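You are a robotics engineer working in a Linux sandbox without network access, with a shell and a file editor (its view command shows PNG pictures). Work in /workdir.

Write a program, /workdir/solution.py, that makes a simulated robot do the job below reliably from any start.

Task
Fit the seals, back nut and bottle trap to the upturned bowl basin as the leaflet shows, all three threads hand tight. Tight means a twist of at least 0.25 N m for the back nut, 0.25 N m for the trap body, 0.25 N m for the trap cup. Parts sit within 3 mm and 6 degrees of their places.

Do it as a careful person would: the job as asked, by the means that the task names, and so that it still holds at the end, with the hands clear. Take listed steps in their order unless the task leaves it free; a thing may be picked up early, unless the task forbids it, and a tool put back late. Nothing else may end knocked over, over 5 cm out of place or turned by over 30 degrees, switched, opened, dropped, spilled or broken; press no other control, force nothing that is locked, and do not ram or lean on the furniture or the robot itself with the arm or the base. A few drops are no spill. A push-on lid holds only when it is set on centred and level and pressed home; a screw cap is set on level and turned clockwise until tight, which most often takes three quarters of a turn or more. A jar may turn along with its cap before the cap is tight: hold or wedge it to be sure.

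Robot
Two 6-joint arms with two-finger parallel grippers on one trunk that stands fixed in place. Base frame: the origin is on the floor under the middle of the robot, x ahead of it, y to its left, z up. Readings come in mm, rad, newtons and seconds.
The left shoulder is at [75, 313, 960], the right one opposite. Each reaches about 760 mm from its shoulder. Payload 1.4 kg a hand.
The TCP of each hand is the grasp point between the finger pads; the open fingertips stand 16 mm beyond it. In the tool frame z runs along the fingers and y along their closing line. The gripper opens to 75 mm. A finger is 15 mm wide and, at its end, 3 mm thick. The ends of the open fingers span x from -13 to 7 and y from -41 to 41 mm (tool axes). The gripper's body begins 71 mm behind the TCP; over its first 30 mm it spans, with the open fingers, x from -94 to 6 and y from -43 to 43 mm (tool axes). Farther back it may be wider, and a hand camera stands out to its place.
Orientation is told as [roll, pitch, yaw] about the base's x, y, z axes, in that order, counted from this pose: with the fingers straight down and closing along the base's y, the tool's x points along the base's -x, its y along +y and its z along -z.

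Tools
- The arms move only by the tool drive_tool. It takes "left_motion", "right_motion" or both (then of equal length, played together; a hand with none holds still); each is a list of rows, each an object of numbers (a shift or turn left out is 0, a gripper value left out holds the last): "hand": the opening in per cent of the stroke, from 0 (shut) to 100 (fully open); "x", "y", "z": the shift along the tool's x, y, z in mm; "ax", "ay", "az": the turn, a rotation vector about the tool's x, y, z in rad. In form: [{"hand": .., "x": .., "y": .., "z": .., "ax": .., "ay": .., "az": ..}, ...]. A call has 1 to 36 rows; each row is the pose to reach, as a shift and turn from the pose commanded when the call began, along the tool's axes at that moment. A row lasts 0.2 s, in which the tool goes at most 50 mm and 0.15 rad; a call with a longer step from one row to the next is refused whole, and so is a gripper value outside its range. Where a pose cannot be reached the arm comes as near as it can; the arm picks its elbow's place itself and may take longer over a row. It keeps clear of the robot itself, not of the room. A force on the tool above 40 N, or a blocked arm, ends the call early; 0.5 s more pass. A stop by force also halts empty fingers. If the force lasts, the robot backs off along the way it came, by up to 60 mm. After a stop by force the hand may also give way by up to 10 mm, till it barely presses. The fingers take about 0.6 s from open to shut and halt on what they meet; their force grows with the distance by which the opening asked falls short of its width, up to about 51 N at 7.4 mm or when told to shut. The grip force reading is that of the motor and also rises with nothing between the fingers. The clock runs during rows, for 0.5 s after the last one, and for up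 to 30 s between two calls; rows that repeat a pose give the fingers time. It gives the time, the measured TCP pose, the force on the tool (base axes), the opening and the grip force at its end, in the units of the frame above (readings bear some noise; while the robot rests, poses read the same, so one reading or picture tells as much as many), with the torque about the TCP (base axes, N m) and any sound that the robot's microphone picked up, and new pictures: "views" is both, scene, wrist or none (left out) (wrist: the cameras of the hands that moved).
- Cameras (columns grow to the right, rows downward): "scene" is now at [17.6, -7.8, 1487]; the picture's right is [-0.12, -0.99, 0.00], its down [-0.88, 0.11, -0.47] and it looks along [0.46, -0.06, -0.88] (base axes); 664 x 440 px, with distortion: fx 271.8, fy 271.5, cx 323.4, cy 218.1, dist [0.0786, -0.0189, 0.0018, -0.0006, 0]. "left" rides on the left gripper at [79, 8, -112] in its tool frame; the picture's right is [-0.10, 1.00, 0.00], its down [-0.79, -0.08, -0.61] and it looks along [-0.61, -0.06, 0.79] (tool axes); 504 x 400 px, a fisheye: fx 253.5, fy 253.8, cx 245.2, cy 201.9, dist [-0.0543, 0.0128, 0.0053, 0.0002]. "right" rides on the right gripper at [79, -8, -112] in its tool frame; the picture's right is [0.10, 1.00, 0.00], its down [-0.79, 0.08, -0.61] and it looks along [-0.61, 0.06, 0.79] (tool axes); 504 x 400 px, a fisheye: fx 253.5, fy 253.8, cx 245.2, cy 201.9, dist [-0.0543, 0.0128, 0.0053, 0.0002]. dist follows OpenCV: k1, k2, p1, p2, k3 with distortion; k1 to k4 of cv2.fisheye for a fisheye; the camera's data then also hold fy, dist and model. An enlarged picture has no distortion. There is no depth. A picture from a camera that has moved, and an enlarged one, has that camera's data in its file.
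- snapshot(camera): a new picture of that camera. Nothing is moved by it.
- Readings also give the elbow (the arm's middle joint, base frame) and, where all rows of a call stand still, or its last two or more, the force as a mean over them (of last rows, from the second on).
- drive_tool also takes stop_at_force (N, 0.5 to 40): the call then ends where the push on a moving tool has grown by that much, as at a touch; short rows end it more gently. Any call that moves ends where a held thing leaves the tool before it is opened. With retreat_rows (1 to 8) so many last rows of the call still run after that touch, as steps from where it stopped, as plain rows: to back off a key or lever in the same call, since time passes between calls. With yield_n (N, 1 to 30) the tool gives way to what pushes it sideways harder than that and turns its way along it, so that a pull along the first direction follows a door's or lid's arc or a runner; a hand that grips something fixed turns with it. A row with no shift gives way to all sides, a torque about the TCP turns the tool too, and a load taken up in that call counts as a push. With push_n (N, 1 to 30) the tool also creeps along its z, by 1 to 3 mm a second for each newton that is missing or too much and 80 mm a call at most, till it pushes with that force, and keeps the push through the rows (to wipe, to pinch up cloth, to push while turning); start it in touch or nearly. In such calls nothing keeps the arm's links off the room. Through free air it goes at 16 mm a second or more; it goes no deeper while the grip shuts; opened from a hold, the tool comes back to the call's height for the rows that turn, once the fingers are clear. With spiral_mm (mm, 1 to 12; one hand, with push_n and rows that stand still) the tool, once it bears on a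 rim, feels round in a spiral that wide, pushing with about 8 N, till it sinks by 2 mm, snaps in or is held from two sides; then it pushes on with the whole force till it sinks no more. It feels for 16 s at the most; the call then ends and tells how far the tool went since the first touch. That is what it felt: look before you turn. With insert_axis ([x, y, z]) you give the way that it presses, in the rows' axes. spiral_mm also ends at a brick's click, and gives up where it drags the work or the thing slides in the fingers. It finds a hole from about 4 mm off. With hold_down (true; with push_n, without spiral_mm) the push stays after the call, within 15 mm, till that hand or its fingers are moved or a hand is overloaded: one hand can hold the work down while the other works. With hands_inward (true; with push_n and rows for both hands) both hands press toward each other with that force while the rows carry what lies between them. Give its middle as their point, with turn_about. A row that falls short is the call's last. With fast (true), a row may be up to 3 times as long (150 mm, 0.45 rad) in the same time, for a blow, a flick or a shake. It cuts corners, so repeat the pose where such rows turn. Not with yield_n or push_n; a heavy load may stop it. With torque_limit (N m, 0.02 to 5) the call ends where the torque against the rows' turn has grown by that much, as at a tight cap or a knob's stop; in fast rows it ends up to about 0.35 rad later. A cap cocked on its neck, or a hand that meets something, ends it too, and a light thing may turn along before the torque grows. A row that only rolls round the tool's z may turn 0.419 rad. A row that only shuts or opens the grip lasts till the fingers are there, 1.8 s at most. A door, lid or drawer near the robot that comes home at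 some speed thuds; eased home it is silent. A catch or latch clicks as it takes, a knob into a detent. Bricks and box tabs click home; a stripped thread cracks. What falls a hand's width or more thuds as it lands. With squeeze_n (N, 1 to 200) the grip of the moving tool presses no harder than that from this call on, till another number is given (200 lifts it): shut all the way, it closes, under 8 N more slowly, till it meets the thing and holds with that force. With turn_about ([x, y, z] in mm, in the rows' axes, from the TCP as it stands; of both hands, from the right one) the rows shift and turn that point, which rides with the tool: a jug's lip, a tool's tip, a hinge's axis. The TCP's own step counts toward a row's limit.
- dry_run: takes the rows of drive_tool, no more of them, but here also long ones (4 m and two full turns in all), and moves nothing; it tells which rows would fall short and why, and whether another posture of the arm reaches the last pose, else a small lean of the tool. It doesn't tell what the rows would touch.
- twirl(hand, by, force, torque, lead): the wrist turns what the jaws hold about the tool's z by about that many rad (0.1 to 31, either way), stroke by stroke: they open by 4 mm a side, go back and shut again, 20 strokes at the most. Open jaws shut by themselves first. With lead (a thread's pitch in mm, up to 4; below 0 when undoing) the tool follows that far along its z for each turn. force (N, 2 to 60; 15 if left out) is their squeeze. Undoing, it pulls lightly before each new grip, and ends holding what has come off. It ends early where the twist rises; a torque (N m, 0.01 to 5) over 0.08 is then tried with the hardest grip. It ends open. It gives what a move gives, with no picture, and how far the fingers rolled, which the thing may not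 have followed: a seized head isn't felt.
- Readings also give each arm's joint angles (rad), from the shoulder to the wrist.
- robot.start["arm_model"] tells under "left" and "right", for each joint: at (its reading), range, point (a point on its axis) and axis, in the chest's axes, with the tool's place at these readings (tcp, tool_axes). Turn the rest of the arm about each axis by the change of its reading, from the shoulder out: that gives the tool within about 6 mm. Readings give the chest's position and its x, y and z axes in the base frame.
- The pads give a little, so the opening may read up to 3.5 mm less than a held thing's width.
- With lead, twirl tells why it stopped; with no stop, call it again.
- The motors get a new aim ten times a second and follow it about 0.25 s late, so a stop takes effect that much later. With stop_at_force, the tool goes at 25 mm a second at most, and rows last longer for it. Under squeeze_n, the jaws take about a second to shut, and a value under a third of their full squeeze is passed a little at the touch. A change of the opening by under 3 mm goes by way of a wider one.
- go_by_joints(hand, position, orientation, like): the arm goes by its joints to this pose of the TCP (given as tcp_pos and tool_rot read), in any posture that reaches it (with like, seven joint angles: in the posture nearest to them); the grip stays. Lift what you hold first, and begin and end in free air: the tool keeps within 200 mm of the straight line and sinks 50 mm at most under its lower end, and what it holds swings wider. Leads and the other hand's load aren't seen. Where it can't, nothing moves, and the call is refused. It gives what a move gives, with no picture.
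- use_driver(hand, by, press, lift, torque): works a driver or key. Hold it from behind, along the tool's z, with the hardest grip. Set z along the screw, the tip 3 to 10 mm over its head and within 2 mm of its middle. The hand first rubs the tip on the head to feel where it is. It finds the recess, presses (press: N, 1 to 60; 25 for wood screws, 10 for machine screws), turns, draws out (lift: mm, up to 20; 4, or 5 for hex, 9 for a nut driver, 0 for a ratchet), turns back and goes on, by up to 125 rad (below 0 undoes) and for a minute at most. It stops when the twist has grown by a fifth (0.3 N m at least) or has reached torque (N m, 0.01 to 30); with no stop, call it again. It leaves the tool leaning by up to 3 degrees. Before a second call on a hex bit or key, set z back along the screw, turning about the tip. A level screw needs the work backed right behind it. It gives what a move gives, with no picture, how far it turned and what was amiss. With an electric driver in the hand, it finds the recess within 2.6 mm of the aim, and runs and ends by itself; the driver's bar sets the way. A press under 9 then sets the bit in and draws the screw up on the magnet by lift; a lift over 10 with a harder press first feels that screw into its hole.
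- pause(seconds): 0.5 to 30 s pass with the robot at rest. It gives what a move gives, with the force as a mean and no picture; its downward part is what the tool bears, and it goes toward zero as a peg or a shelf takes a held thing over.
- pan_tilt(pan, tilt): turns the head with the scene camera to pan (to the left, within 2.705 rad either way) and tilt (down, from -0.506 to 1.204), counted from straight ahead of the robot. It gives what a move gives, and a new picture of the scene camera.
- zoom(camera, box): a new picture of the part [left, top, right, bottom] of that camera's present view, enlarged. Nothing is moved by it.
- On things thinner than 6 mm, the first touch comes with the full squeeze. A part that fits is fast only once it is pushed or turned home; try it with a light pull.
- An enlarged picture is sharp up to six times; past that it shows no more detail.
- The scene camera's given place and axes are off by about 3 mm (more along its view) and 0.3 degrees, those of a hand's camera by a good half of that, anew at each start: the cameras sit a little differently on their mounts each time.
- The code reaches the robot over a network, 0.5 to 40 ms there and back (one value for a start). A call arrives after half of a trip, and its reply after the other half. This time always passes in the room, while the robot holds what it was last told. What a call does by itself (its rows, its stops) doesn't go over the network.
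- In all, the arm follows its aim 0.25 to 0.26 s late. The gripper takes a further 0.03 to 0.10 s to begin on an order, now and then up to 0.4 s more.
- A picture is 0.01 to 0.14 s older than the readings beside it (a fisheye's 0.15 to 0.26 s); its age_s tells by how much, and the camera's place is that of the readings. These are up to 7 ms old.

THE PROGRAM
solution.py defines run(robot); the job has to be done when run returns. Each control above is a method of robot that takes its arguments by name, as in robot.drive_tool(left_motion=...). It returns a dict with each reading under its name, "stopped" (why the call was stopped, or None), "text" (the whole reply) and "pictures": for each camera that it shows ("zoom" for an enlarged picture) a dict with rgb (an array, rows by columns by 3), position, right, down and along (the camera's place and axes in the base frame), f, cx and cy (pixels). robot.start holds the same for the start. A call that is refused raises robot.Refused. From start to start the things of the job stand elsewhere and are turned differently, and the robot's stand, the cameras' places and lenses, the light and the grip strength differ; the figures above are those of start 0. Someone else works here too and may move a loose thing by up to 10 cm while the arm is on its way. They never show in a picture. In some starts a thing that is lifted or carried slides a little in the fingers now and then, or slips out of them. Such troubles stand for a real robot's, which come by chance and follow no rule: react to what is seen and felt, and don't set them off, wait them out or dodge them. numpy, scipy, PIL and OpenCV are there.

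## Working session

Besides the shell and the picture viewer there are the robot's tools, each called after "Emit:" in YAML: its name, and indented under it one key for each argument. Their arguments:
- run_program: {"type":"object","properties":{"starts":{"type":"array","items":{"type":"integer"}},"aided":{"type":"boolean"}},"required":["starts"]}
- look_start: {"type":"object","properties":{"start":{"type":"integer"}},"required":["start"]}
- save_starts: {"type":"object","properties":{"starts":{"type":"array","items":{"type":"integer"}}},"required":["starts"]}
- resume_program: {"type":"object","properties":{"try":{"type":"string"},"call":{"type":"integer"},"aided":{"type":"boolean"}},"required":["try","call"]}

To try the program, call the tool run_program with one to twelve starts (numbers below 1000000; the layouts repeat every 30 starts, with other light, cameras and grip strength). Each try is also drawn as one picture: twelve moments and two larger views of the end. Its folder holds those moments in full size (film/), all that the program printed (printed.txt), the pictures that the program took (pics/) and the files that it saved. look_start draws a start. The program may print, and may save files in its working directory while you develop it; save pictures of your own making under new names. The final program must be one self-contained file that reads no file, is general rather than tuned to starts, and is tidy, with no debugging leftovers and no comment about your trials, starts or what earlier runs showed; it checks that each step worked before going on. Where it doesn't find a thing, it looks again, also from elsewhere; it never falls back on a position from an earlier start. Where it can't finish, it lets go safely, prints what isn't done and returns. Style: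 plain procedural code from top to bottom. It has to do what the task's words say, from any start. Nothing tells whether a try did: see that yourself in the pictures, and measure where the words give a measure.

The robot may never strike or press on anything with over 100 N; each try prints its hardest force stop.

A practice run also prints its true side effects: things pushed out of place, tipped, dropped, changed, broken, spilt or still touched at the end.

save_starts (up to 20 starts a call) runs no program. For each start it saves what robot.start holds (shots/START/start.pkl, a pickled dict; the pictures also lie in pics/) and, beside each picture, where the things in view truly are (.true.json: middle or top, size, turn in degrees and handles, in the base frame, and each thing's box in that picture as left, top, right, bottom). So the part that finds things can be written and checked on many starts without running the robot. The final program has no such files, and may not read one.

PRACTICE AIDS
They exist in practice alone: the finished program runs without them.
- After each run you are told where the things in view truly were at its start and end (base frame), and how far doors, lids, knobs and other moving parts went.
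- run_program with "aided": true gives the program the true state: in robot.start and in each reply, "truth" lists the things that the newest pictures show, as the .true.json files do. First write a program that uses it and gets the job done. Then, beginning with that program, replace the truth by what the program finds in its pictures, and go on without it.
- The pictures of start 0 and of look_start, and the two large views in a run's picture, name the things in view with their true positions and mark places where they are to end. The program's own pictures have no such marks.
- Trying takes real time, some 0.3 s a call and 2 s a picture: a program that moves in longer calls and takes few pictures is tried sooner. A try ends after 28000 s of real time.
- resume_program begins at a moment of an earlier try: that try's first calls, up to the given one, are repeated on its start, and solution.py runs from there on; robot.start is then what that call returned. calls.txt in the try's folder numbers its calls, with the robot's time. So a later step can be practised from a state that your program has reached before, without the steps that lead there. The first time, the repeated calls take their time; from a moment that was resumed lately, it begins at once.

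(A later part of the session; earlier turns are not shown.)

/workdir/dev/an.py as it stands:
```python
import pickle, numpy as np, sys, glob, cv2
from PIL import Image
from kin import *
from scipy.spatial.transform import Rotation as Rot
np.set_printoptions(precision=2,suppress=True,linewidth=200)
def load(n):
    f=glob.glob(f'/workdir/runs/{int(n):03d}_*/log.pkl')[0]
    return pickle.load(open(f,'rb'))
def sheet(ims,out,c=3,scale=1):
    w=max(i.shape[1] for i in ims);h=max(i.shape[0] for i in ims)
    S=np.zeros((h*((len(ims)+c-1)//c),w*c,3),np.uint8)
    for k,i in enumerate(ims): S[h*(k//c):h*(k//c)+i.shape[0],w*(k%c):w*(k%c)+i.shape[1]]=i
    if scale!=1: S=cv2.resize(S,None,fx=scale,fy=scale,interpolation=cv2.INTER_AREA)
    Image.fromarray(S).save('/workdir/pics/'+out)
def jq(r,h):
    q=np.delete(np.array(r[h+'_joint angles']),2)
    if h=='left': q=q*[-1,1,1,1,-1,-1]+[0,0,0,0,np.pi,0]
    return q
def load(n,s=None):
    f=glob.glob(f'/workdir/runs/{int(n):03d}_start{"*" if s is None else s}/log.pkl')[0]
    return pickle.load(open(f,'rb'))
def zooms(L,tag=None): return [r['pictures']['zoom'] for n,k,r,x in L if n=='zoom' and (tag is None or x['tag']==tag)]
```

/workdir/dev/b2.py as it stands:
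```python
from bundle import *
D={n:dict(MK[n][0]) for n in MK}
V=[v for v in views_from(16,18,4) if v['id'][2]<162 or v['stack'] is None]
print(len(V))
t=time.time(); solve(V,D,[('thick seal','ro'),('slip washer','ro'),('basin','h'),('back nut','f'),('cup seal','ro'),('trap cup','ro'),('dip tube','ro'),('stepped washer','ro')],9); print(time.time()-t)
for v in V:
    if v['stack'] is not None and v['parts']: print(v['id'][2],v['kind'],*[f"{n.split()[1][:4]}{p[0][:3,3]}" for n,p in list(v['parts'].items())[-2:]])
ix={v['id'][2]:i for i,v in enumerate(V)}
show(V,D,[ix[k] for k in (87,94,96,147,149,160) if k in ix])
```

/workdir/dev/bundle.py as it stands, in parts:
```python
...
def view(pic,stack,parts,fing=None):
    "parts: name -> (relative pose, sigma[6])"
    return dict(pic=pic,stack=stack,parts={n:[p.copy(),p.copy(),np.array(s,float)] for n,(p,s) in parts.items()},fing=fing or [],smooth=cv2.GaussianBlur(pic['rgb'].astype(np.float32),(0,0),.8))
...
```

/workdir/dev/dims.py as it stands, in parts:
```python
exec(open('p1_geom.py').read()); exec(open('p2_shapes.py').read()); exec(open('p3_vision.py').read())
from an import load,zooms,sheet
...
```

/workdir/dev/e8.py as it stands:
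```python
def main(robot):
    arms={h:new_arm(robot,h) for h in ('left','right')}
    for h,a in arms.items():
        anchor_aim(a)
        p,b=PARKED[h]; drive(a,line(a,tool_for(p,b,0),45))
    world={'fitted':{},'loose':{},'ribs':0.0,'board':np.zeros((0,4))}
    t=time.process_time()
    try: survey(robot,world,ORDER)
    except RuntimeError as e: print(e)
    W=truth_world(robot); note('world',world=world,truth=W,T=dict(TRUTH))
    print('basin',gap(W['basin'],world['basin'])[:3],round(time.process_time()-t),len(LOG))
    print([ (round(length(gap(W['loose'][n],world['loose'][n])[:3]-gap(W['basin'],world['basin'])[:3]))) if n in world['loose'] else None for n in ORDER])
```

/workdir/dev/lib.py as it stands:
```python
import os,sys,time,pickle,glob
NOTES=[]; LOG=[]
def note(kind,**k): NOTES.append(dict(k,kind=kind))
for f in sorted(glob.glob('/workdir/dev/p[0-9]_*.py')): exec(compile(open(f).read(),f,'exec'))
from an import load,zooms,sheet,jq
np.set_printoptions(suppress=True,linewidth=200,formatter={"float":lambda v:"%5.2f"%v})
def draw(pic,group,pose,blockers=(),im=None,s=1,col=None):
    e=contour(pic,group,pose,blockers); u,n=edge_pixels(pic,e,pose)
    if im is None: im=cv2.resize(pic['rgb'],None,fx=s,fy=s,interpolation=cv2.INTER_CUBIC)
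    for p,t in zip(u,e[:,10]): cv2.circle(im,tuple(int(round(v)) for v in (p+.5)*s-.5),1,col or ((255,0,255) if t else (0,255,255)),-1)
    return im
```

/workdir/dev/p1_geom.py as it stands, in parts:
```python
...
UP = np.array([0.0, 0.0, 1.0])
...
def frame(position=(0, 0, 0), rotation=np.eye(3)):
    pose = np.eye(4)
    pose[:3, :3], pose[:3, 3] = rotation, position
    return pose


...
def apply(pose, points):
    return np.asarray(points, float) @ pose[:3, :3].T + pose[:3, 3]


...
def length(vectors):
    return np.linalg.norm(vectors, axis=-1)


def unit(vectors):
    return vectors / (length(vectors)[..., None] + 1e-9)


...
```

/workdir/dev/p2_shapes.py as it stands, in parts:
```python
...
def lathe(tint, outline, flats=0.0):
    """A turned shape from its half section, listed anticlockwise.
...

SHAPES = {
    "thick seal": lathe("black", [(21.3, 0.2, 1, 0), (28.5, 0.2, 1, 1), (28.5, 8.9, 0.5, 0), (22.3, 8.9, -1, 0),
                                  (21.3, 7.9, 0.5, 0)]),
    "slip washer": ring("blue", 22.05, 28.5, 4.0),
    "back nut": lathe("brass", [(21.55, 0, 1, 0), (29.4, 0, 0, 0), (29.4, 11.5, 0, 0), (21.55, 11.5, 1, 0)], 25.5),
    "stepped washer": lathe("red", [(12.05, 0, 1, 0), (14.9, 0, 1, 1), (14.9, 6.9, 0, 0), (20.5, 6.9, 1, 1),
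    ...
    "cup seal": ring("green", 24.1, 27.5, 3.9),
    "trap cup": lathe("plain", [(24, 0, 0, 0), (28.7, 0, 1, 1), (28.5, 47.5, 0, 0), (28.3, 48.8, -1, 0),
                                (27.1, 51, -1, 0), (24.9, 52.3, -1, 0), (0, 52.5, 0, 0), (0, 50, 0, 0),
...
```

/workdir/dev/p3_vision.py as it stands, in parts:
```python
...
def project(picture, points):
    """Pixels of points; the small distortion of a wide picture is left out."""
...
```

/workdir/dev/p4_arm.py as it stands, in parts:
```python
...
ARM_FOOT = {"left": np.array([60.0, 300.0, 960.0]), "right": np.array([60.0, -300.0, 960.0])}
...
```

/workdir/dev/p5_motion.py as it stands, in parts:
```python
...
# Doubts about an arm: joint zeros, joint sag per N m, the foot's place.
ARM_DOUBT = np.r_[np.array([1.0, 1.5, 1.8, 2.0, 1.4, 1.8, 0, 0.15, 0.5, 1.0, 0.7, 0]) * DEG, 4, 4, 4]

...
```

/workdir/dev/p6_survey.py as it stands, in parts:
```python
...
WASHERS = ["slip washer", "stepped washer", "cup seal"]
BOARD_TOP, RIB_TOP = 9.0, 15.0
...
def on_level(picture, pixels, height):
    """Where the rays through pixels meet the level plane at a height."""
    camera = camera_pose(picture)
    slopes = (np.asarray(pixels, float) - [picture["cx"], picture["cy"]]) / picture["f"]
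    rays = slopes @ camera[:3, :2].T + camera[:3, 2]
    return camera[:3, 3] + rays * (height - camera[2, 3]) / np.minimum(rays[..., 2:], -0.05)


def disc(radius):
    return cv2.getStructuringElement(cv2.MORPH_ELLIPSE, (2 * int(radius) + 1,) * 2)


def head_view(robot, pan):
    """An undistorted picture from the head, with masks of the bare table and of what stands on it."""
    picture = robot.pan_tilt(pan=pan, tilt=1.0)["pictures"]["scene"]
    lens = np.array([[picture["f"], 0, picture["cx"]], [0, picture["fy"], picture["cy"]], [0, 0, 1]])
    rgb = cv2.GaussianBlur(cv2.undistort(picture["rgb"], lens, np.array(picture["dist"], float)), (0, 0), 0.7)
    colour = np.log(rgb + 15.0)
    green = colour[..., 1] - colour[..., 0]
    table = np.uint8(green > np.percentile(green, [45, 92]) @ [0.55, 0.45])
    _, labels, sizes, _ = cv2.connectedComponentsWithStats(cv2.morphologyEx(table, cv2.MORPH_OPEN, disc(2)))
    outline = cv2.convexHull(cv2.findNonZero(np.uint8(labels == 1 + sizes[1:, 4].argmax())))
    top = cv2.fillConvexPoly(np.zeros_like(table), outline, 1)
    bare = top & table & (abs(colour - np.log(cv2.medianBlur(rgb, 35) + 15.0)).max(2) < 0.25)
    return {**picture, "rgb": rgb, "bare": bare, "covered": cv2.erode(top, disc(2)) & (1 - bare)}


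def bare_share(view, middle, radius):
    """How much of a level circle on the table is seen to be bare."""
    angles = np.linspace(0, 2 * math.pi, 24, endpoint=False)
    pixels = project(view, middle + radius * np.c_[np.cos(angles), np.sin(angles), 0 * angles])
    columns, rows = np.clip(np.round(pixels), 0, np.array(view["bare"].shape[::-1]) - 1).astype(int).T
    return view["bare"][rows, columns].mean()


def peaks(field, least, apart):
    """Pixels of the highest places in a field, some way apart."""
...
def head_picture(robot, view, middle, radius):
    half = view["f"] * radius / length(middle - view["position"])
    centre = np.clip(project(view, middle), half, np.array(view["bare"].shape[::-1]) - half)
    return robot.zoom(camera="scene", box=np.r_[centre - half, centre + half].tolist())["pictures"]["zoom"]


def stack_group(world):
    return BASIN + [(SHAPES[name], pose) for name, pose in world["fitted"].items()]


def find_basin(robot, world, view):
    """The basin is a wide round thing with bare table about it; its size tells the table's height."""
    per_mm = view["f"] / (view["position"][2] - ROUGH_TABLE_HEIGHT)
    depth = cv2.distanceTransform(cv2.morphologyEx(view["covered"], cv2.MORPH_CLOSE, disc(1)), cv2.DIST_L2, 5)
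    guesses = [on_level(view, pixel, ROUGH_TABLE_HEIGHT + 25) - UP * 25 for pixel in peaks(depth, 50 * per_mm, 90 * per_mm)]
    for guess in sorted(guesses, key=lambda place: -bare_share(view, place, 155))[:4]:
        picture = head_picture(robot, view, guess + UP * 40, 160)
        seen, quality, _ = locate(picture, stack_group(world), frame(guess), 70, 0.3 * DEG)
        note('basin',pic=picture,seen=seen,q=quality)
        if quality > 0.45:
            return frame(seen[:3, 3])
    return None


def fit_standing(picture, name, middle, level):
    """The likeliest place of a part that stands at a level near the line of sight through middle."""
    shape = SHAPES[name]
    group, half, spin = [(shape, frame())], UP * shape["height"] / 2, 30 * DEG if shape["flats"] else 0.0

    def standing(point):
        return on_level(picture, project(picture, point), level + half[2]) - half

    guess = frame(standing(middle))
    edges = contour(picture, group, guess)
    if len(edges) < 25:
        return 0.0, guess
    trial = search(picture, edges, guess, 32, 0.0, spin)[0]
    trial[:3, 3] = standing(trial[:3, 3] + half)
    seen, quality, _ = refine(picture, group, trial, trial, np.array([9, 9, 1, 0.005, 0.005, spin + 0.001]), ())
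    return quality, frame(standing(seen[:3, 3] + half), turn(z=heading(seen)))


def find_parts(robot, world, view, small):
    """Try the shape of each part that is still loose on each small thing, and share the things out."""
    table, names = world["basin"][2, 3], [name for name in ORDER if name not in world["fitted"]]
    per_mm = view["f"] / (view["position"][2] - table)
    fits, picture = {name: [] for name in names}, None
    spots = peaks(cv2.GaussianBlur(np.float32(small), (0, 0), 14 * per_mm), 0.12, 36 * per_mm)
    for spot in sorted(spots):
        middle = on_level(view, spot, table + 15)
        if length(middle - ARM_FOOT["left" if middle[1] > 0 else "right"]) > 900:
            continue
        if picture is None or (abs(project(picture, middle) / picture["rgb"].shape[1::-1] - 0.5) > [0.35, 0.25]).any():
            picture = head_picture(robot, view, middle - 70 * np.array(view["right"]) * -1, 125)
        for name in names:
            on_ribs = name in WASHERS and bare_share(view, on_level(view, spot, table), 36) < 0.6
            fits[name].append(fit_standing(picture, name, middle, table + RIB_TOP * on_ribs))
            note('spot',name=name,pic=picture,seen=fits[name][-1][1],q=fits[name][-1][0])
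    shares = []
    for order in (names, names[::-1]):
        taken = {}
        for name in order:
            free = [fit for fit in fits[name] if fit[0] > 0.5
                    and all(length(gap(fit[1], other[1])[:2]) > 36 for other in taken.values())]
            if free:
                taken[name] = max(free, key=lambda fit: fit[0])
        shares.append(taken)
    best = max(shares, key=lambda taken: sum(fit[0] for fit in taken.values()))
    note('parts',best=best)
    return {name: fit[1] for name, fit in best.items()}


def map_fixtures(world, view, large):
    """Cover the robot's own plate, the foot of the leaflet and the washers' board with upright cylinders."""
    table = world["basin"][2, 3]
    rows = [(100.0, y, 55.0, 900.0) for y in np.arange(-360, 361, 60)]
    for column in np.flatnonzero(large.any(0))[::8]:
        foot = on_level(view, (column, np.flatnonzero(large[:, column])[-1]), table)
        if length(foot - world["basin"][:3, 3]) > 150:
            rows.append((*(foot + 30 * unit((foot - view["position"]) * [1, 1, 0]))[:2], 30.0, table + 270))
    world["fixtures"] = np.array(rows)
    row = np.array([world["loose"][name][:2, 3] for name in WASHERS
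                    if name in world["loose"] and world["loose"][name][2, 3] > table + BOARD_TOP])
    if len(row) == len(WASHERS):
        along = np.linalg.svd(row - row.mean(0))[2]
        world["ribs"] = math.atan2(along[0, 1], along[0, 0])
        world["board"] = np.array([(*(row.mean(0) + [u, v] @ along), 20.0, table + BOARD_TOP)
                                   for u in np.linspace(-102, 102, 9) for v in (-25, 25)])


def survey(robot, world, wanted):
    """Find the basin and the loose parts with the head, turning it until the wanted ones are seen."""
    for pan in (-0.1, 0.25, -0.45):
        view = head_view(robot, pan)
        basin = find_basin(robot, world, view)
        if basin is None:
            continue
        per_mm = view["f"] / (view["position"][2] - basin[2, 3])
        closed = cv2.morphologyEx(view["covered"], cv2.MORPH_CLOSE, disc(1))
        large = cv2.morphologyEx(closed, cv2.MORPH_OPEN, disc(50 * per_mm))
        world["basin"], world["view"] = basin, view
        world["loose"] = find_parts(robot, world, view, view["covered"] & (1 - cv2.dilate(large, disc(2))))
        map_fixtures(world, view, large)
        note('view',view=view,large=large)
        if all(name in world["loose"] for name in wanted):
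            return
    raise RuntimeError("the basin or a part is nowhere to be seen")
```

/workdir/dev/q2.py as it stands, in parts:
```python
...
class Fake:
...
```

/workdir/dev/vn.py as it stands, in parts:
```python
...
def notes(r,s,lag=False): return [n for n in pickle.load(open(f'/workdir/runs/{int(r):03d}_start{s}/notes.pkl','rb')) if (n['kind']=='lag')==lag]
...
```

View /workdir/pics/a.png

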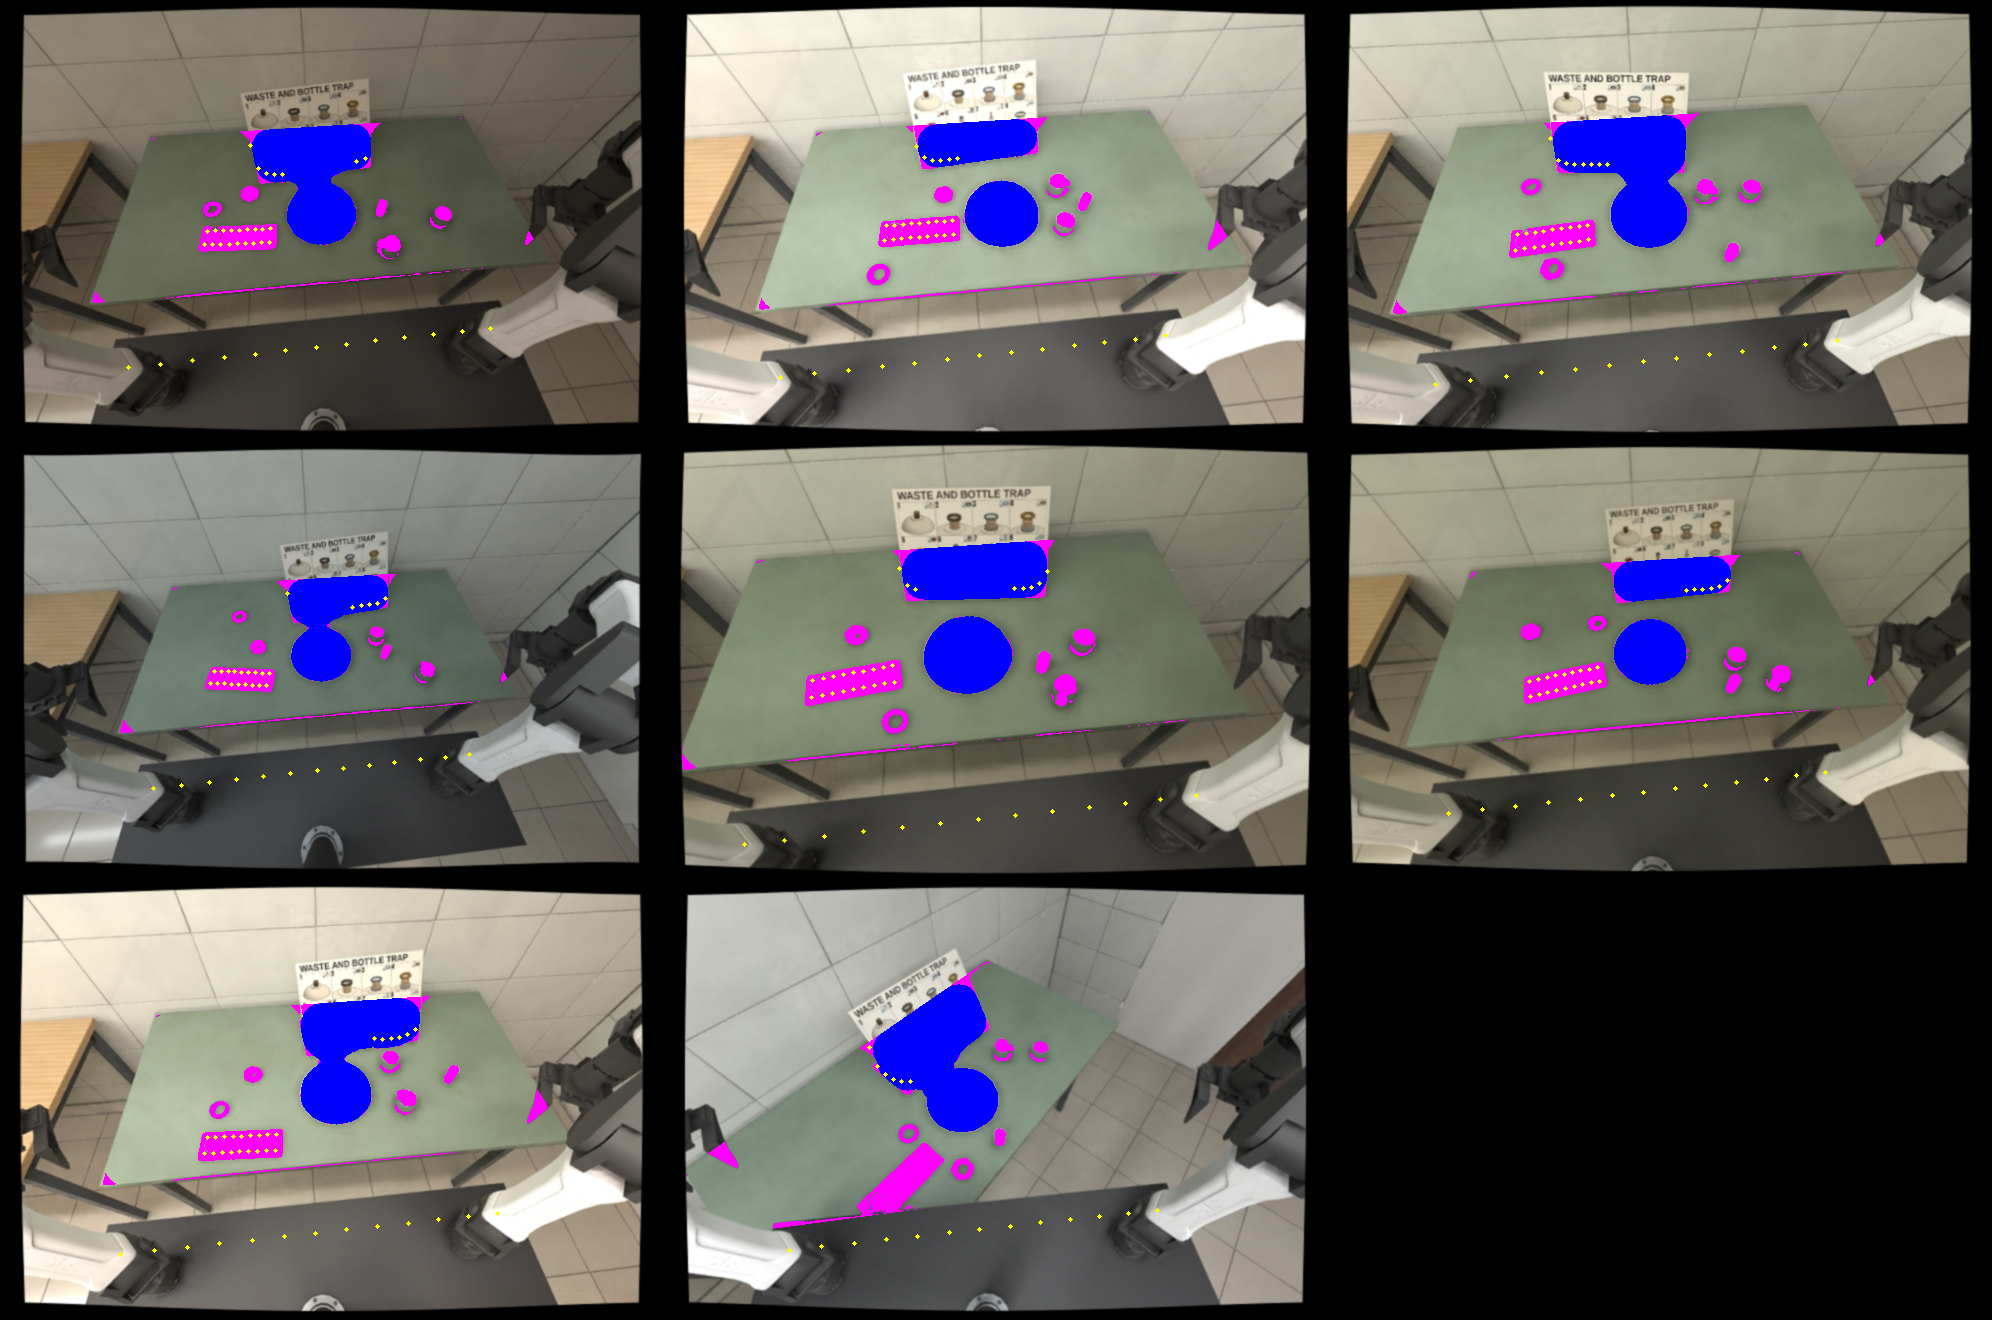

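```bash
cd /workdir/dev && cat bundle.py b2.py | head -90; cat > q3.py <<'E'
from lib import *
from vn import notes
ims=[]
for s in (0,3,7,17,18,20,23,29):
    L=load(7,s)
    z=zooms(L,'trap cup')
    if z: ims.append(z[0]['rgb'])
N=[n for n in notes(16,18) if n.get('name')=='trap cup' and n['kind'] in('part','held')]
for n in N[:4]: ims.append(draw(n['pic'],[(SHAPES['trap cup'],frame())],n['seen']))
sheet(ims,'a.png',4,0.9)
E
rm -f ../pics/a.png; python3 q3.py
```

```text
from vn import *
from scipy.spatial import cKDTree
I4=np.eye(4)
def dome(d):
    from scipy.interpolate import CubicSpline
    A=np.radians([0,8,16,26,38,50,60]); rr=CubicSpline(A,[118]+[d[f'r{i}'] for i in range(1,7)])
    return [(rr(a)*math.cos(a),rr(a)*math.sin(a),-1,0.4) for a in np.radians(np.linspace(0,57,16))]
_a=np.arctan2(DOME[:,1],DOME[:,0]); _r=length(DOME)
MK={
'basin':(dict(ro=20.73,ri=16.2,c=1.14,cz=2.0,ci=.96,h=40.,rb=43.1,rl=44.75,hb=6.6,r1=114.92,r2=112.54,r3=105.85,r4=96.05,r5=83.6,r6=75.22),
  lambda d:[(lathe('white',[(0,0,0,0)]+dome(d)+[(0,64,0,0)]),I4),
   (lathe('plain',[(0,0,0,0),(d['rl'],0,0.5,0),(d['rb'],d['hb'],0.5,0),(0,d['hb'],0,0)]),frame((0,0,114-d['h']-d['hb']))),
   (lathe('brass',[(d['ri'],0,0,0),(d['ro'],0,1,1),(d['ro'],d['h']-d['cz'],0.5,0),(d['ro']-d['c'],d['h'],1,0),(d['ri']+d['ci'],d['h'],0,0),(d['ri'],d['h']-d['ci'],1,0)]),frame((0,0,114-d['h'])))]),
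'thick seal':(dict(ri=21.4,h=8.7,c=1.2,z0=0.,ro=28.5),lambda d:[(lathe('black',[(d['ri'],d['z0'],1,0),(d['ro'],d['z0'],1,1),(d['ro'],d['h'],0.5,0),(d['ri']+d['c'],d['h'],-1,0),(d['ri'],d['h']-d['c'],0.5,0)]),I4)]),
'slip washer':(dict(ri=22,h=3.9,z0=.1,ro=28.5),lambda d:[(lathe('blue',[(d['ri'],d['z0'],1,0),(d['ro'],d['z0'],1,1),(d['ro'],d['h'],1,0),(d['ri'],d['h'],1,0)]),I4)]),
'back nut':(dict(ri=21.6,h=11.6,f=25.5),lambda d:[(lathe('brass',[(d['ri'],0,1,0),(29.4,0,0,0),(29.4,d['h'],0,0),(d['ri'],d['h'],1,0)],d['f']),I4)]),
'stepped washer':(dict(ri=12.05,zf=7,rs=15.95,ro=20.5,h=11),lambda d:[(lathe('red',[(d['ri'],0,1,0),(d['rs'],0,1,1),(d['rs'],d['zf'],0,0),(d['ro'],d['zf'],1,1),(d['ro'],d['h'],1,0),(d['ri'],d['h'],1,0)]),I4)]),
'dip tube':(dict(ri=12.1,h=62,ro=14.5),lambda d:[(ring('plain',d['ri'],d['ro'],d['h']),I4)]),
'cup seal':(dict(ri=23.5,h=3.4,ro=27.5),lambda d:[(ring('green',d['ri'],d['ro'],d['h']),I4)]),
'trap cup':(dict(rb=28.7,ro=28.5,z1=47.5,r2=28.3,z2=48.8,r3=27.1,z3=51,r4=24.9,z4=52.3),lambda d:[(lathe('plain',[(24,0,0,0),(d['rb'],0,1,1),(d['ro'],d['z1'],0,0),(d['r2'],d['z2'],-1,0),(d['r3'],d['z3'],-1,0),(d['r4'],d['z4'],-1,0),(0,52.5,0,0),(0,50,0,0),(24,50,0,0)]),I4)]),
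'trap body':(dict(ro=27.5,zs=49.3,rt=23,rb=15.15,c=1.5,ct=1.4,h=66.2),lambda d:[(lathe('plain',[(21,0,0,0),(d['ro'],0,1,1),(d['ro'],d['zs'],1,0),(d['rt'],d['zs']+.5,0,1),(d['rt'],d['h']-d['ct'],-1,0),(d['rt']-d['ct'],d['h'],1,0),(d['rb']+d['c'],d['h'],1,0),(d['rb'],d['h']-d['c'],1,0),(d['rb'],20,0,0),(21,20,0,0)]),I4)]),
}
def view(pic,stack,parts,fing=None):
    "parts: name -> (relative pose, sigma[6])"
    return dict(pic=pic,stack=stack,parts={n:[p.copy(),p.copy(),np.array(s,float)] for n,(p,s) in parts.items()},fing=fing or [],smooth=cv2.GaussianBlur(pic['rgb'].astype(np.float32),(0,0),.8))
FREE=[5,5,5,.2,.2,.2]; LOOSE=[.4,.4,.03,.002,.002,.01]; THREAD=[.03,.03,3,.002,.002,.3]
def fing(n): return [({'tint':'plain','opening':n['opening']},n['tool'])]
def bodies(v,G):
    B={'basin':v['stack']} if v['stack'] is not None else {}
    for n,p in v['parts'].items(): B[n]=(v['stack'] if v['stack'] is not None else I4)@p[0]
    return B
def solve(V,D,fixed=(),iters=8,win=(5,4,3,3,2,2,2,2,2,2,2,2),prior=3.):
    keys=[(n,k) for n in D for k in D[n] if (n,k) not in fixed and n not in fixed]
    for it in range(iters):
        G={n:MK[n][1](D[n]) for n in D}; G2={(n,k):MK[n][1]({**D[n],k:D[n][k]+.05}) for n,k in keys}
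        A=np.zeros((len(keys),)*2); b=np.zeros(len(keys)); back=[]
        for v in V:
            pic=v['pic']; B=bodies(v,G); names=list(B); nl=6*len(names); rows=[];offs=[];ws=[];hit=[];wt=[]
            for i,n in enumerate(names):
                others=[(s,B[m]@p) for m in names if m!=n for s,p in G[m]]+v['fing']
                e=contour(pic,G[n],B[n],others)
                if len(e)<3: continue
                u,nr=edge_pixels(pic,e,B[n]); off,cl=measure_edges(v['smooth'],e,u,nr,win[it])
                P=apply(B[n],e[:,:3]); J=np.zeros((len(e),nl+len(keys)))
                for k,dl in enumerate(np.eye(6)*.002):
                    if v['stack'] is not None: J[:,k]=((project(pic,apply(nudged(v['stack'],dl)@inverse(v['stack']),P))-u)*nr).sum(1)/.002
                    if n!='basin': J[:,6*i+k]=((project(pic,apply(nudged(B[n],dl),e[:,:3]))-u)*nr).sum(1)/.002
                def allpts(g): 
                    out=[]
                    for s,p in g:
                        x=shape_edges(s,apply(inverse(B[n]@p),np.array(pic['position'],float))); out.append(apply(p,x[:,:3]))
                    return np.vstack(out)
                for j,(m,k) in enumerate(keys):
                    if m!=n or it<2: continue
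                    Q=allpts(G2[m,k]); dist,ix=cKDTree(Q).query(e[:,:3])
                    x=((project(pic,apply(B[n],Q[ix]))-u)*nr).sum(1)/.05; x[(dist>1.2)|(abs(x)>9)]=0; J[:,nl+j]=x
                rows.append(J); offs.append(off); ws.append(cl*e[:,9]/(1+(off/(.4*win[it]))**2)/4); hit.append(np.minimum(1,cl/.6)/(1+(off/.85)**4)); wt.append(e[:,9])
            J=np.vstack(rows); off=np.concatenate(offs); w=np.concatenate(ws); v['q']=np.average(np.concatenate(hit),weights=np.concatenate(wt))
            H=J.T@(J*w[:,None]); r=J.T@(w*off); H[:nl,:nl]+=np.diag(np.tile([.01,.01,.01,30,30,300],len(names)))
            for i,n in enumerate(names):
                if n!='basin':
                    p,p0,s=v['parts'][n]; H[6*i:6*i+6,6*i:6*i+6]+=np.diag(s**-2.); r[6*i:6*i+6]+=gap(p,p0)/s**2
            X=np.linalg.solve(H[:nl,:nl],np.c_[H[:nl,nl:],r[:nl]]); back.append(X)
            if v['q']>.4: A+=H[nl:,nl:]-H[nl:,:nl]@X[:,:-1]; b+=r[nl:]-H[nl:,:nl]@X[:,-1]
        st=np.linalg.solve(A+np.eye(len(keys))*prior,b)
        for (n,k),x in zip(keys,st): D[n][k]+=x
        for v,X in zip(V,back):
            x=X[:,-1]-X[:,:-1]@st; names=list(bodies(v,G))
            if v['stack'] is not None: v['stack']=nudged(v['stack'],x[:6])
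            for i,n in enumerate(names):
                if n!='basin': v['parts'][n][0]=nudged(v['parts'][n][0],x[6*i:6*i+6])
    for n in D: print(n,{k:round(float(x),2) for k,x in D[n].items()})
    print('q',np.array([v['q'] for v in V]))
def show(V,D,ids):
    G={n:MK[n][1](D[n]) for n in D}; ims=[]
    for i in ids:
        v=V[i]; B=bodies(v,G); ims.append(draw(v['pic'],[(s,B[m]@p) for m in B for s,p in G[m]],I4,v['fing']))
    sheet(ims,'a.png',3)

def views_from(r,s,every=6):
    "views of a run: line-ups (stack+held), fitted looks, picks"
    N=notes(r,s); V=[]; cnt={}
    def on(n,p):
        p=frame(p[:3,3]*UP,turn(z=heading(p)))
        if n in('thick seal','slip washer','stepped washer'): p[2,3]={'thick seal':74,'slip washer':83,'stepped washer':107}[n]
        return p,(THREAD if n in('back nut','trap body','trap cup') else [.4,.4,1,.01,.01,.01] if n in('dip tube','cup seal') else LOOSE)
    for i,n in enumerate(N):
        if n['kind'] not in('stack','fitted','part'): continue
        if n['q']<.5: continue
        key=(n['kind'],n.get('name'),len(n.get('fitted',())),n['hand']); cnt[key]=cnt.get(key,-1)+1
```

View /workdir/pics/a.png

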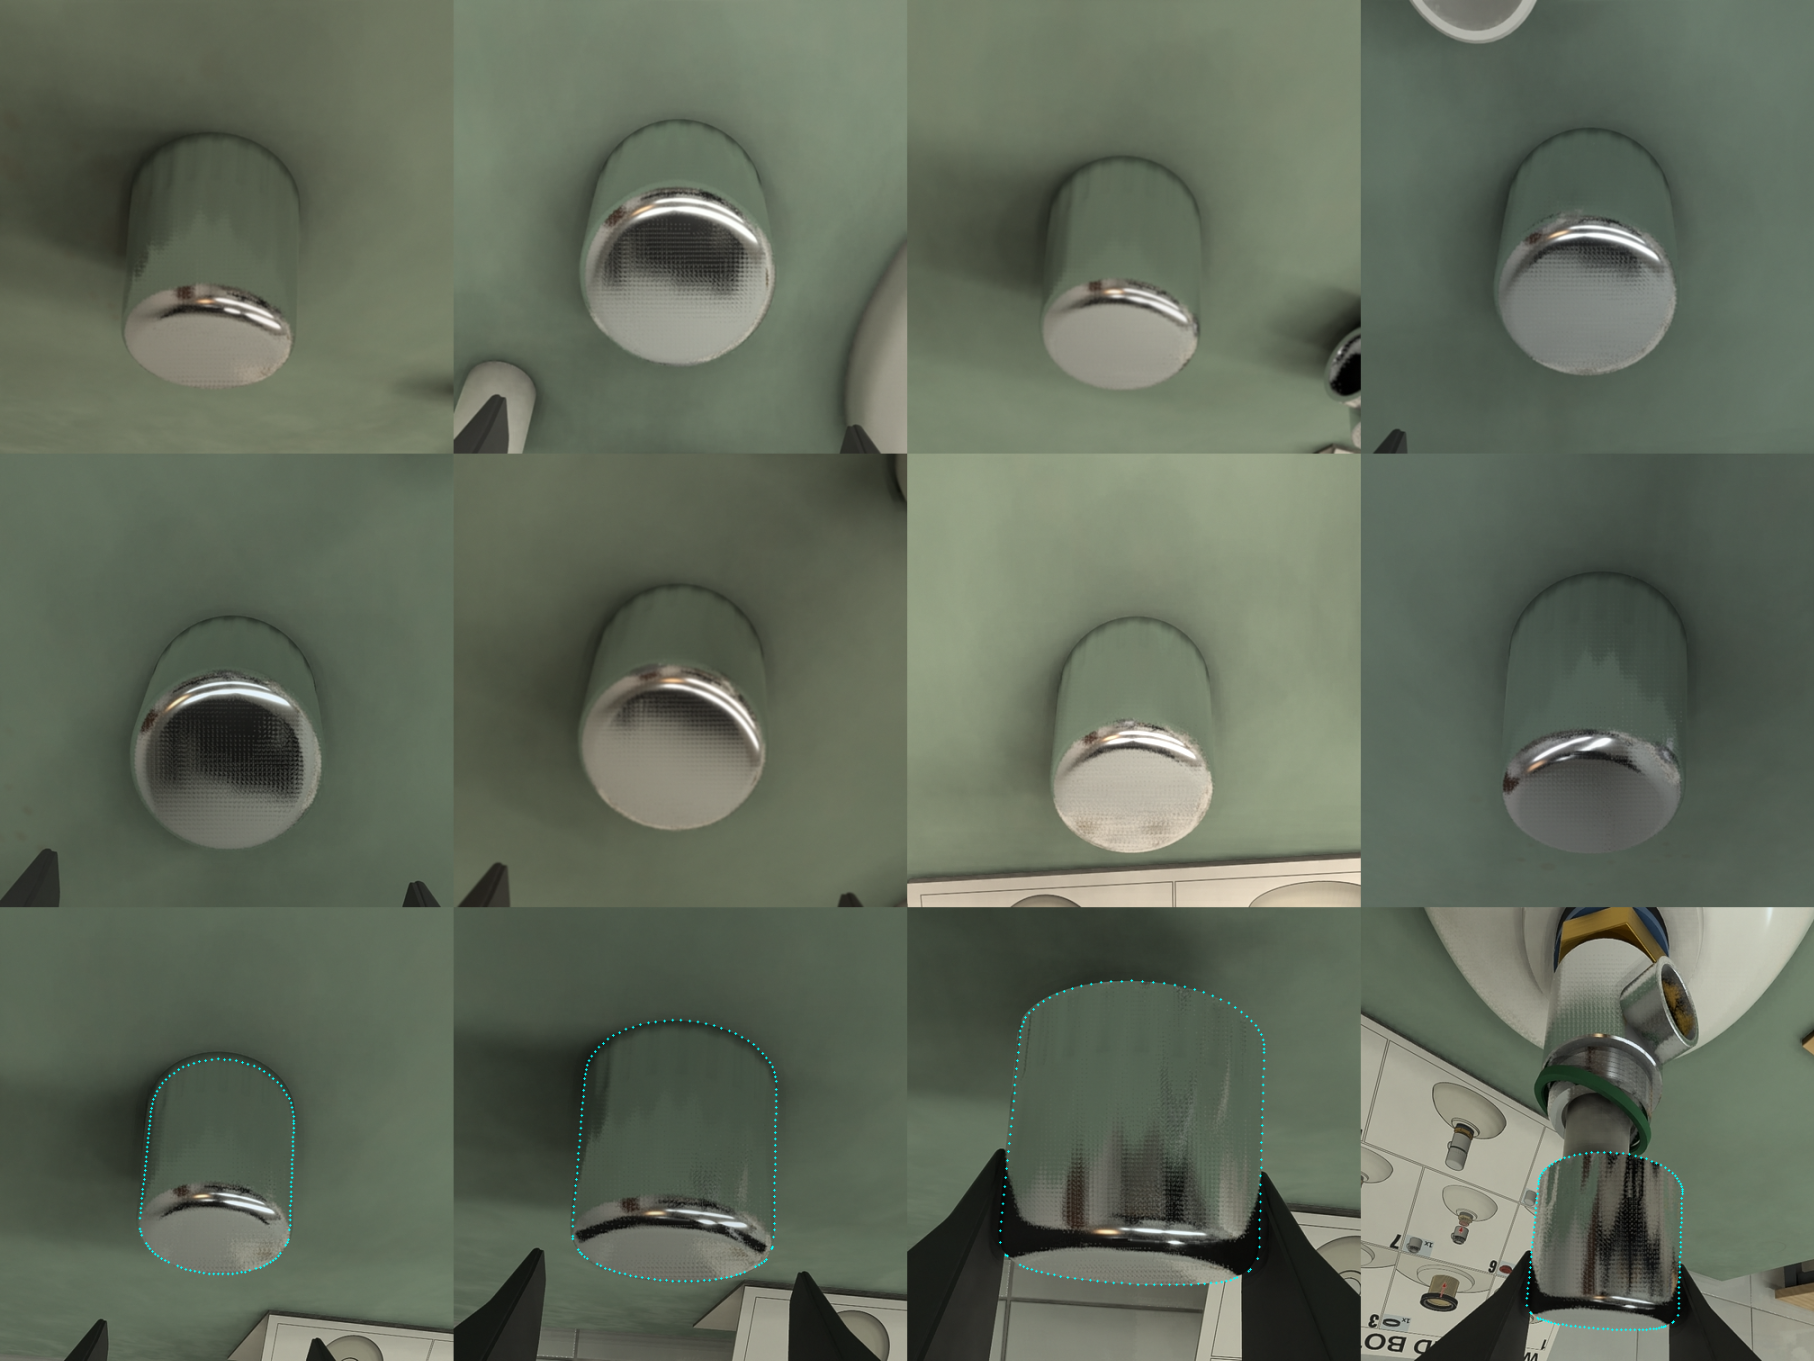

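```bash
cd /workdir/dev && python3 - <<'E'
s=open('p6_survey.py').read()
s=s.replace('''def stack_group(world):''','''def cropped(picture, middle, radius):
    """The piece of a picture about a place, or None if it doesn't show all of it."""
    half = picture["f"] * radius / ((middle - picture["position"]) @ picture["along"])
    left, top, right, bottom = (np.tile(project(picture, middle), 2) + [-half, -half, half, half]).astype(int)
    if min(left, top) < 0 or bottom > picture["rgb"].shape[0] or right > picture["rgb"].shape[1]:
        return None
    return {**picture, "rgb": picture["rgb"][top:bottom, left:right], "cx": picture["cx"] - left, "cy": picture["cy"] - top}


def stack_group(world):''')
a=s.index('    fits, picture = {name'); b=s.index('        for name in names:\n            on_ribs')
s=s[:a]+'''    fits, pictures = {name: [] for name in names}, []
    for spot in peaks(cv2.GaussianBlur(np.float32(small), (0, 0), 16 * per_mm), 0.25, 42 * per_mm):
        middle = on_level(view, spot, table + 15)
        if min(length(middle - foot) for foot in ARM_FOOT.values()) > 850:
            continue
        picture = next(filter(None, (cropped(picture, middle, 72) for picture in pictures)), None)
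        if picture is None:
            pictures.append(head_picture(robot, view, middle, 150))
            picture = cropped(pictures[-1], middle, 72) or pictures[-1]
'''+s[b:]
s=s.replace("fit[0] > 0.5\n","fit[0] > 0.42\n")
s=s.replace('''    for column in np.flatnonzero(large.any(0))[::8]:
        foot = on_level(view, (column, np.flatnonzero(large[:, column])[-1]), table)
        if length(foot - world["basin"][:3, 3]) > 150:
            rows.append((*(foot + 30 * unit((foot - view["position"]) * [1, 1, 0]))[:2], 30.0, table + 270))
''','''    pixels = cv2.findNonZero(large).reshape(-1, 2)
    pixels = pixels[length(on_level(view, pixels, table + 25) - apply(world["basin"], UP * 25)) > 165]
    for column in np.unique(pixels[:, 0])[::8]:
        foot = on_level(view, (column, pixels[pixels[:, 0] == column, 1].max()), table)
        rows.append((*(foot + 30 * unit((foot - view["position"]) * [1, 1, 0]))[:2], 30.0, table + 270))
''')
s=s.replace('''    return {**picture, "rgb": rgb, "bare": bare, "covered": cv2.erode(top, disc(2)) & (1 - bare)}''','''    covered = cv2.morphologyEx(cv2.erode(top, disc(4)) & (1 - bare), cv2.MORPH_CLOSE, disc(1))
    return {**picture, "rgb": rgb, "bare": bare, "covered": covered}''')
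s=s.replace('cv2.morphologyEx(view["covered"], cv2.MORPH_CLOSE, disc(1)), cv2.DIST_L2','view["covered"], cv2.DIST_L2')
s=s.replace('''        closed = cv2.morphologyEx(view["covered"], cv2.MORPH_CLOSE, disc(1))
        large = cv2.morphologyEx(closed,''','''        large = cv2.morphologyEx(view["covered"],''')
open('p6_survey.py','w').write(s)
E
sed -i 's/4, 4, 4\]$/5, 5, 6]/' p4_arm.py p5_motion.py; grep -n "^ARM_DOUBT" p*.py; python3 q2.py; ./build.sh ex.py e8.py
```

```text
p5_motion.py:9:ARM_DOUBT = np.r_[np.array([1.0, 1.5, 1.8, 2.0, 1.4, 1.8, 0, 0.15, 0.5, 1.0, 0.7, 0]) * DEG, 5, 5, 6]
0 23 [ 1.61 -1.44 -4.97] [np.float64(0.86)] 18 -93 -93.0
    [(3, 0.94, 0.47), (2, 0.78, 0.42), (3, 0.88, 0.29), (3, 0.74, 0.51), (7, 0.73, 0.43), (2, 0.79, 0.5), (2, 0.91, 0.48), (1, 0.58, 0.54)]
3 31 [-7.07 -0.90  2.62] [np.float64(0.83)] 24 -90 -90.0
    [(7, 0.95, 0.48), (7, 0.74, 0.45), (6, 0.93, 0.27), (7, 0.72, 0.5), (9, 0.78, 0.51), (7, 0.78, 0.6), (7, 0.87, 0.43), (345, 0.55, 0.54)]
7 24 [ 0.64  0.79 -4.42] [np.float64(0.83)] 19 -86 -86.0
    [(3, 0.94, 0.44), (2, 0.79, 0.42), (2, 0.95, 0.25), (2, 0.74, 0.5), (8, 0.76, 0.42), (1, 0.84, 0.47), (2, 0.9, 0.44), (2, 0.59, 0.55)]
17 25 [-0.40  1.68 -6.64] [np.float64(0.86)] 20 -98 -98.0
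    [(2, 0.95, 0.53), (3, 0.72, 0.41), (3, 0.94, 0.27), (3, 0.77, 0.5), (9, 0.8, 0.44), (2, 0.8, 0.46), (2, 0.92, 0.48), (2, 0.53, 0.77)]
18 28 [-0.12 -1.54 -6.73] [np.float64(0.83)] 21 -83 -84.0
    [(2, 0.95, 0.46), (2, 0.73, 0.43), (2, 0.94, 0.3), (2, 0.68, 0.5), (9, 0.71, 0.43), (2, 0.78, 0.5), (2, 0.9, 0.44), (3, 0.54, 0.59)]
20 31 [ 0.74 -3.11  3.45] [np.float64(0.83)] 26 -82 -81.0
    [(3, 0.92, 0.4), (3, 0.74, 0.41), (4, 0.92, 0.25), (3, 0.73, 0.46), (9, 0.76, 0.5), (3, 0.77, 0.49), (3, 0.87, 0.42), (3, 0.53, 0.61)]
23 32 [ 5.00  1.57 -9.55] [np.float64(0.86)] 20 -93 -93.0
    [(5, 0.95, 0.48), (4, 0.77, 0.58), (5, 0.91, 0.28), (4, 0.79, 0.5), (1, 0.8, 0.44), (6, 0.82, 0.44), (5, 0.88, 0.45), (6, 0.67, 0.62)]
29 30 [-1.58  1.03 -5.47] [np.float64(0.86)] 25 0 -46.0
    [(2, 0.94, 0.45), None, None, None, (7, 0.75, 0.44), (2, 0.84, 0.41), (3, 0.85, 0.26), (2, 0.64, 0.58)]
built
```

```bash
cd /workdir/dev && python3 - <<'E'
s=open('p2_shapes.py').read()
a=s.index('    "trap cup": lathe(')
s=s[:a]+'''    "trap cup": lathe("plain", CUP)}
# On the table the chrome cup mirrors it up to the rounding of its top, which then shows as an edge.
STANDING = {**SHAPES, "trap cup": lathe("plain", CUP[:4] + [(27.9, 49.7, 1, 0)] + CUP[4:])}

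'''
s=s.replace('''SHAPES = {
''','''CUP = [(24, 0, 0, 0), (28.7, 0, 1, 1), (28.5, 47.5, 0, 0), (28.3, 48.8, -1, 0), (27.1, 51, -1, 0),
       (24.9, 52.3, -1, 0), (0, 52.5, 0, 0), (0, 50, 0, 0), (24, 50, 0, 0)]
SHAPES = {
''')
open('p2_shapes.py','w').write(s)
s=open('p6_survey.py').read()
s=s.replace('''    shape = SHAPES[name]
    group, half''','''    shape = STANDING[name]
    group, half''')
s=s.replace('''        for name in names:
            on_ribs = name in WASHERS and bare_share(view, on_level(view, spot, table), 36) < 0.6
            fits[name].append(fit_standing(picture, name, middle, table + RIB_TOP * on_ribs))
            note(''','''        on_ribs = bare_share(view, on_level(view, spot, table), 36) < 0.6
        for name in (name for name in names if name in WASHERS or room > 0.5):
            fits[name].append(fit_standing(picture, name, middle, table + RIB_TOP * (on_ribs and name in WASHERS)))
            note(''')
s=s.replace('''        if min(length(middle - foot) for foot in ARM_FOOT.values()) > 850:''','''        room = bare_share(view, on_level(view, spot, table), 55)
        if min(length(middle - foot) for foot in ARM_FOOT.values()) > 850:''')
open('p6_survey.py','w').write(s)
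E
python3 q2.py
```

```text
0 17 [ 1.61 -1.44 -4.97] [np.float64(0.86)] 14 -93 -93.0
    [(3, 0.94, 0.47), (2, 0.78, 0.42), (3, 0.88, 0.25), (3, 0.74, 0.51), (7, 0.73, 0.43), (2, 0.79, 0.5), (2, 0.91, 0.48), (1, 0.56, 0.56)]
3 25 [-7.07 -0.90  2.62] [np.float64(0.83)] 19 -90 -90.0
    [(7, 0.95, 0.48), (7, 0.74, 0.45), (6, 0.93, 0.27), (7, 0.72, 0.5), (9, 0.78, 0.47), (7, 0.78, 0.46), (7, 0.87, 0.43), (345, 0.55, 0.53)]
7 17 [ 0.64  0.79 -4.42] [np.float64(0.83)] 13 -86 -86.0
    [(3, 0.94, 0.44), (2, 0.79, 0.42), (2, 0.95, 0.25), (2, 0.74, 0.5), (8, 0.76, 0.41), (1, 0.84, 0.47), (2, 0.9, 0.44), (2, 0.62, 0.54)]
17 18 [-0.40  1.68 -6.64] [np.float64(0.86)] 14 -98 -98.0
    [(2, 0.95, 0.53), (3, 0.72, 0.41), (3, 0.94, 0.27), (3, 0.77, 0.5), (9, 0.8, 0.44), (2, 0.8, 0.46), (2, 0.92, 0.48), (2, 0.57, 0.61)]
18 19 [-0.12 -1.54 -6.73] [np.float64(0.83)] 14 -83 -84.0
    [(2, 0.95, 0.46), (2, 0.73, 0.43), (2, 0.94, 0.25), (2, 0.68, 0.5), (9, 0.71, 0.43), (2, 0.78, 0.5), (2, 0.9, 0.44), (3, 0.57, 0.56)]
20 24 [ 0.74 -3.11  3.45] [np.float64(0.83)] 18 -82 -81.0
    [(3, 0.92, 0.4), (3, 0.74, 0.41), (4, 0.92, 0.25), (3, 0.73, 0.46), (9, 0.76, 0.5), (3, 0.77, 0.49), (3, 0.87, 0.42), (338, 0.49, 0.55)]
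23 22 [ 5.00  1.57 -9.55] [np.float64(0.86)] 14 -93 -93.0
    [(5, 0.95, 0.43), (4, 0.77, 0.58), (5, 0.91, 0.28), (4, 0.79, 0.5), (1, 0.8, 0.44), (6, 0.82, 0.44), (5, 0.88, 0.45), (6, 0.67, 0.63)]
29 21 [-1.58  1.03 -5.47] [np.float64(0.86)] 16 0 -46.0
    [(2, 0.94, 0.43), None, None, None, (7, 0.75, 0.44), (2, 0.84, 0.4), (3, 0.85, 0.26), (2, 0.61, 0.51)]
```

```bash
cd /workdir/dev && cat > q4.py <<'E'
exec(open('q2.py').read().split('ims=[]')[0])
ims=[]
for s in (3,20,17):
    L=load(7,s); R=Fake(L); NOTES.clear()
    world={'fitted':{},'loose':{},'ribs':0.0,'board':np.zeros((0,4))}
    survey(R,world,[])
    C=sorted([n for n in NOTES if n['kind']=='spot' and n['name']=='trap cup'],key=lambda n:-n['q'])[:5]
    for n in C:
        im=draw(n['pic'],[(STANDING['trap cup'],frame())],n['seen'],s=2)[:380,:380].copy(); cv2.putText(im,f"{n['q']:.2f}",(4,20),0,.7,(255,255,0),2); ims.append(im)
sheet(ims,'a.png',5,1)
E
rm -f ../pics/a.png; python3 q4.py
```

```text
(no output)
```

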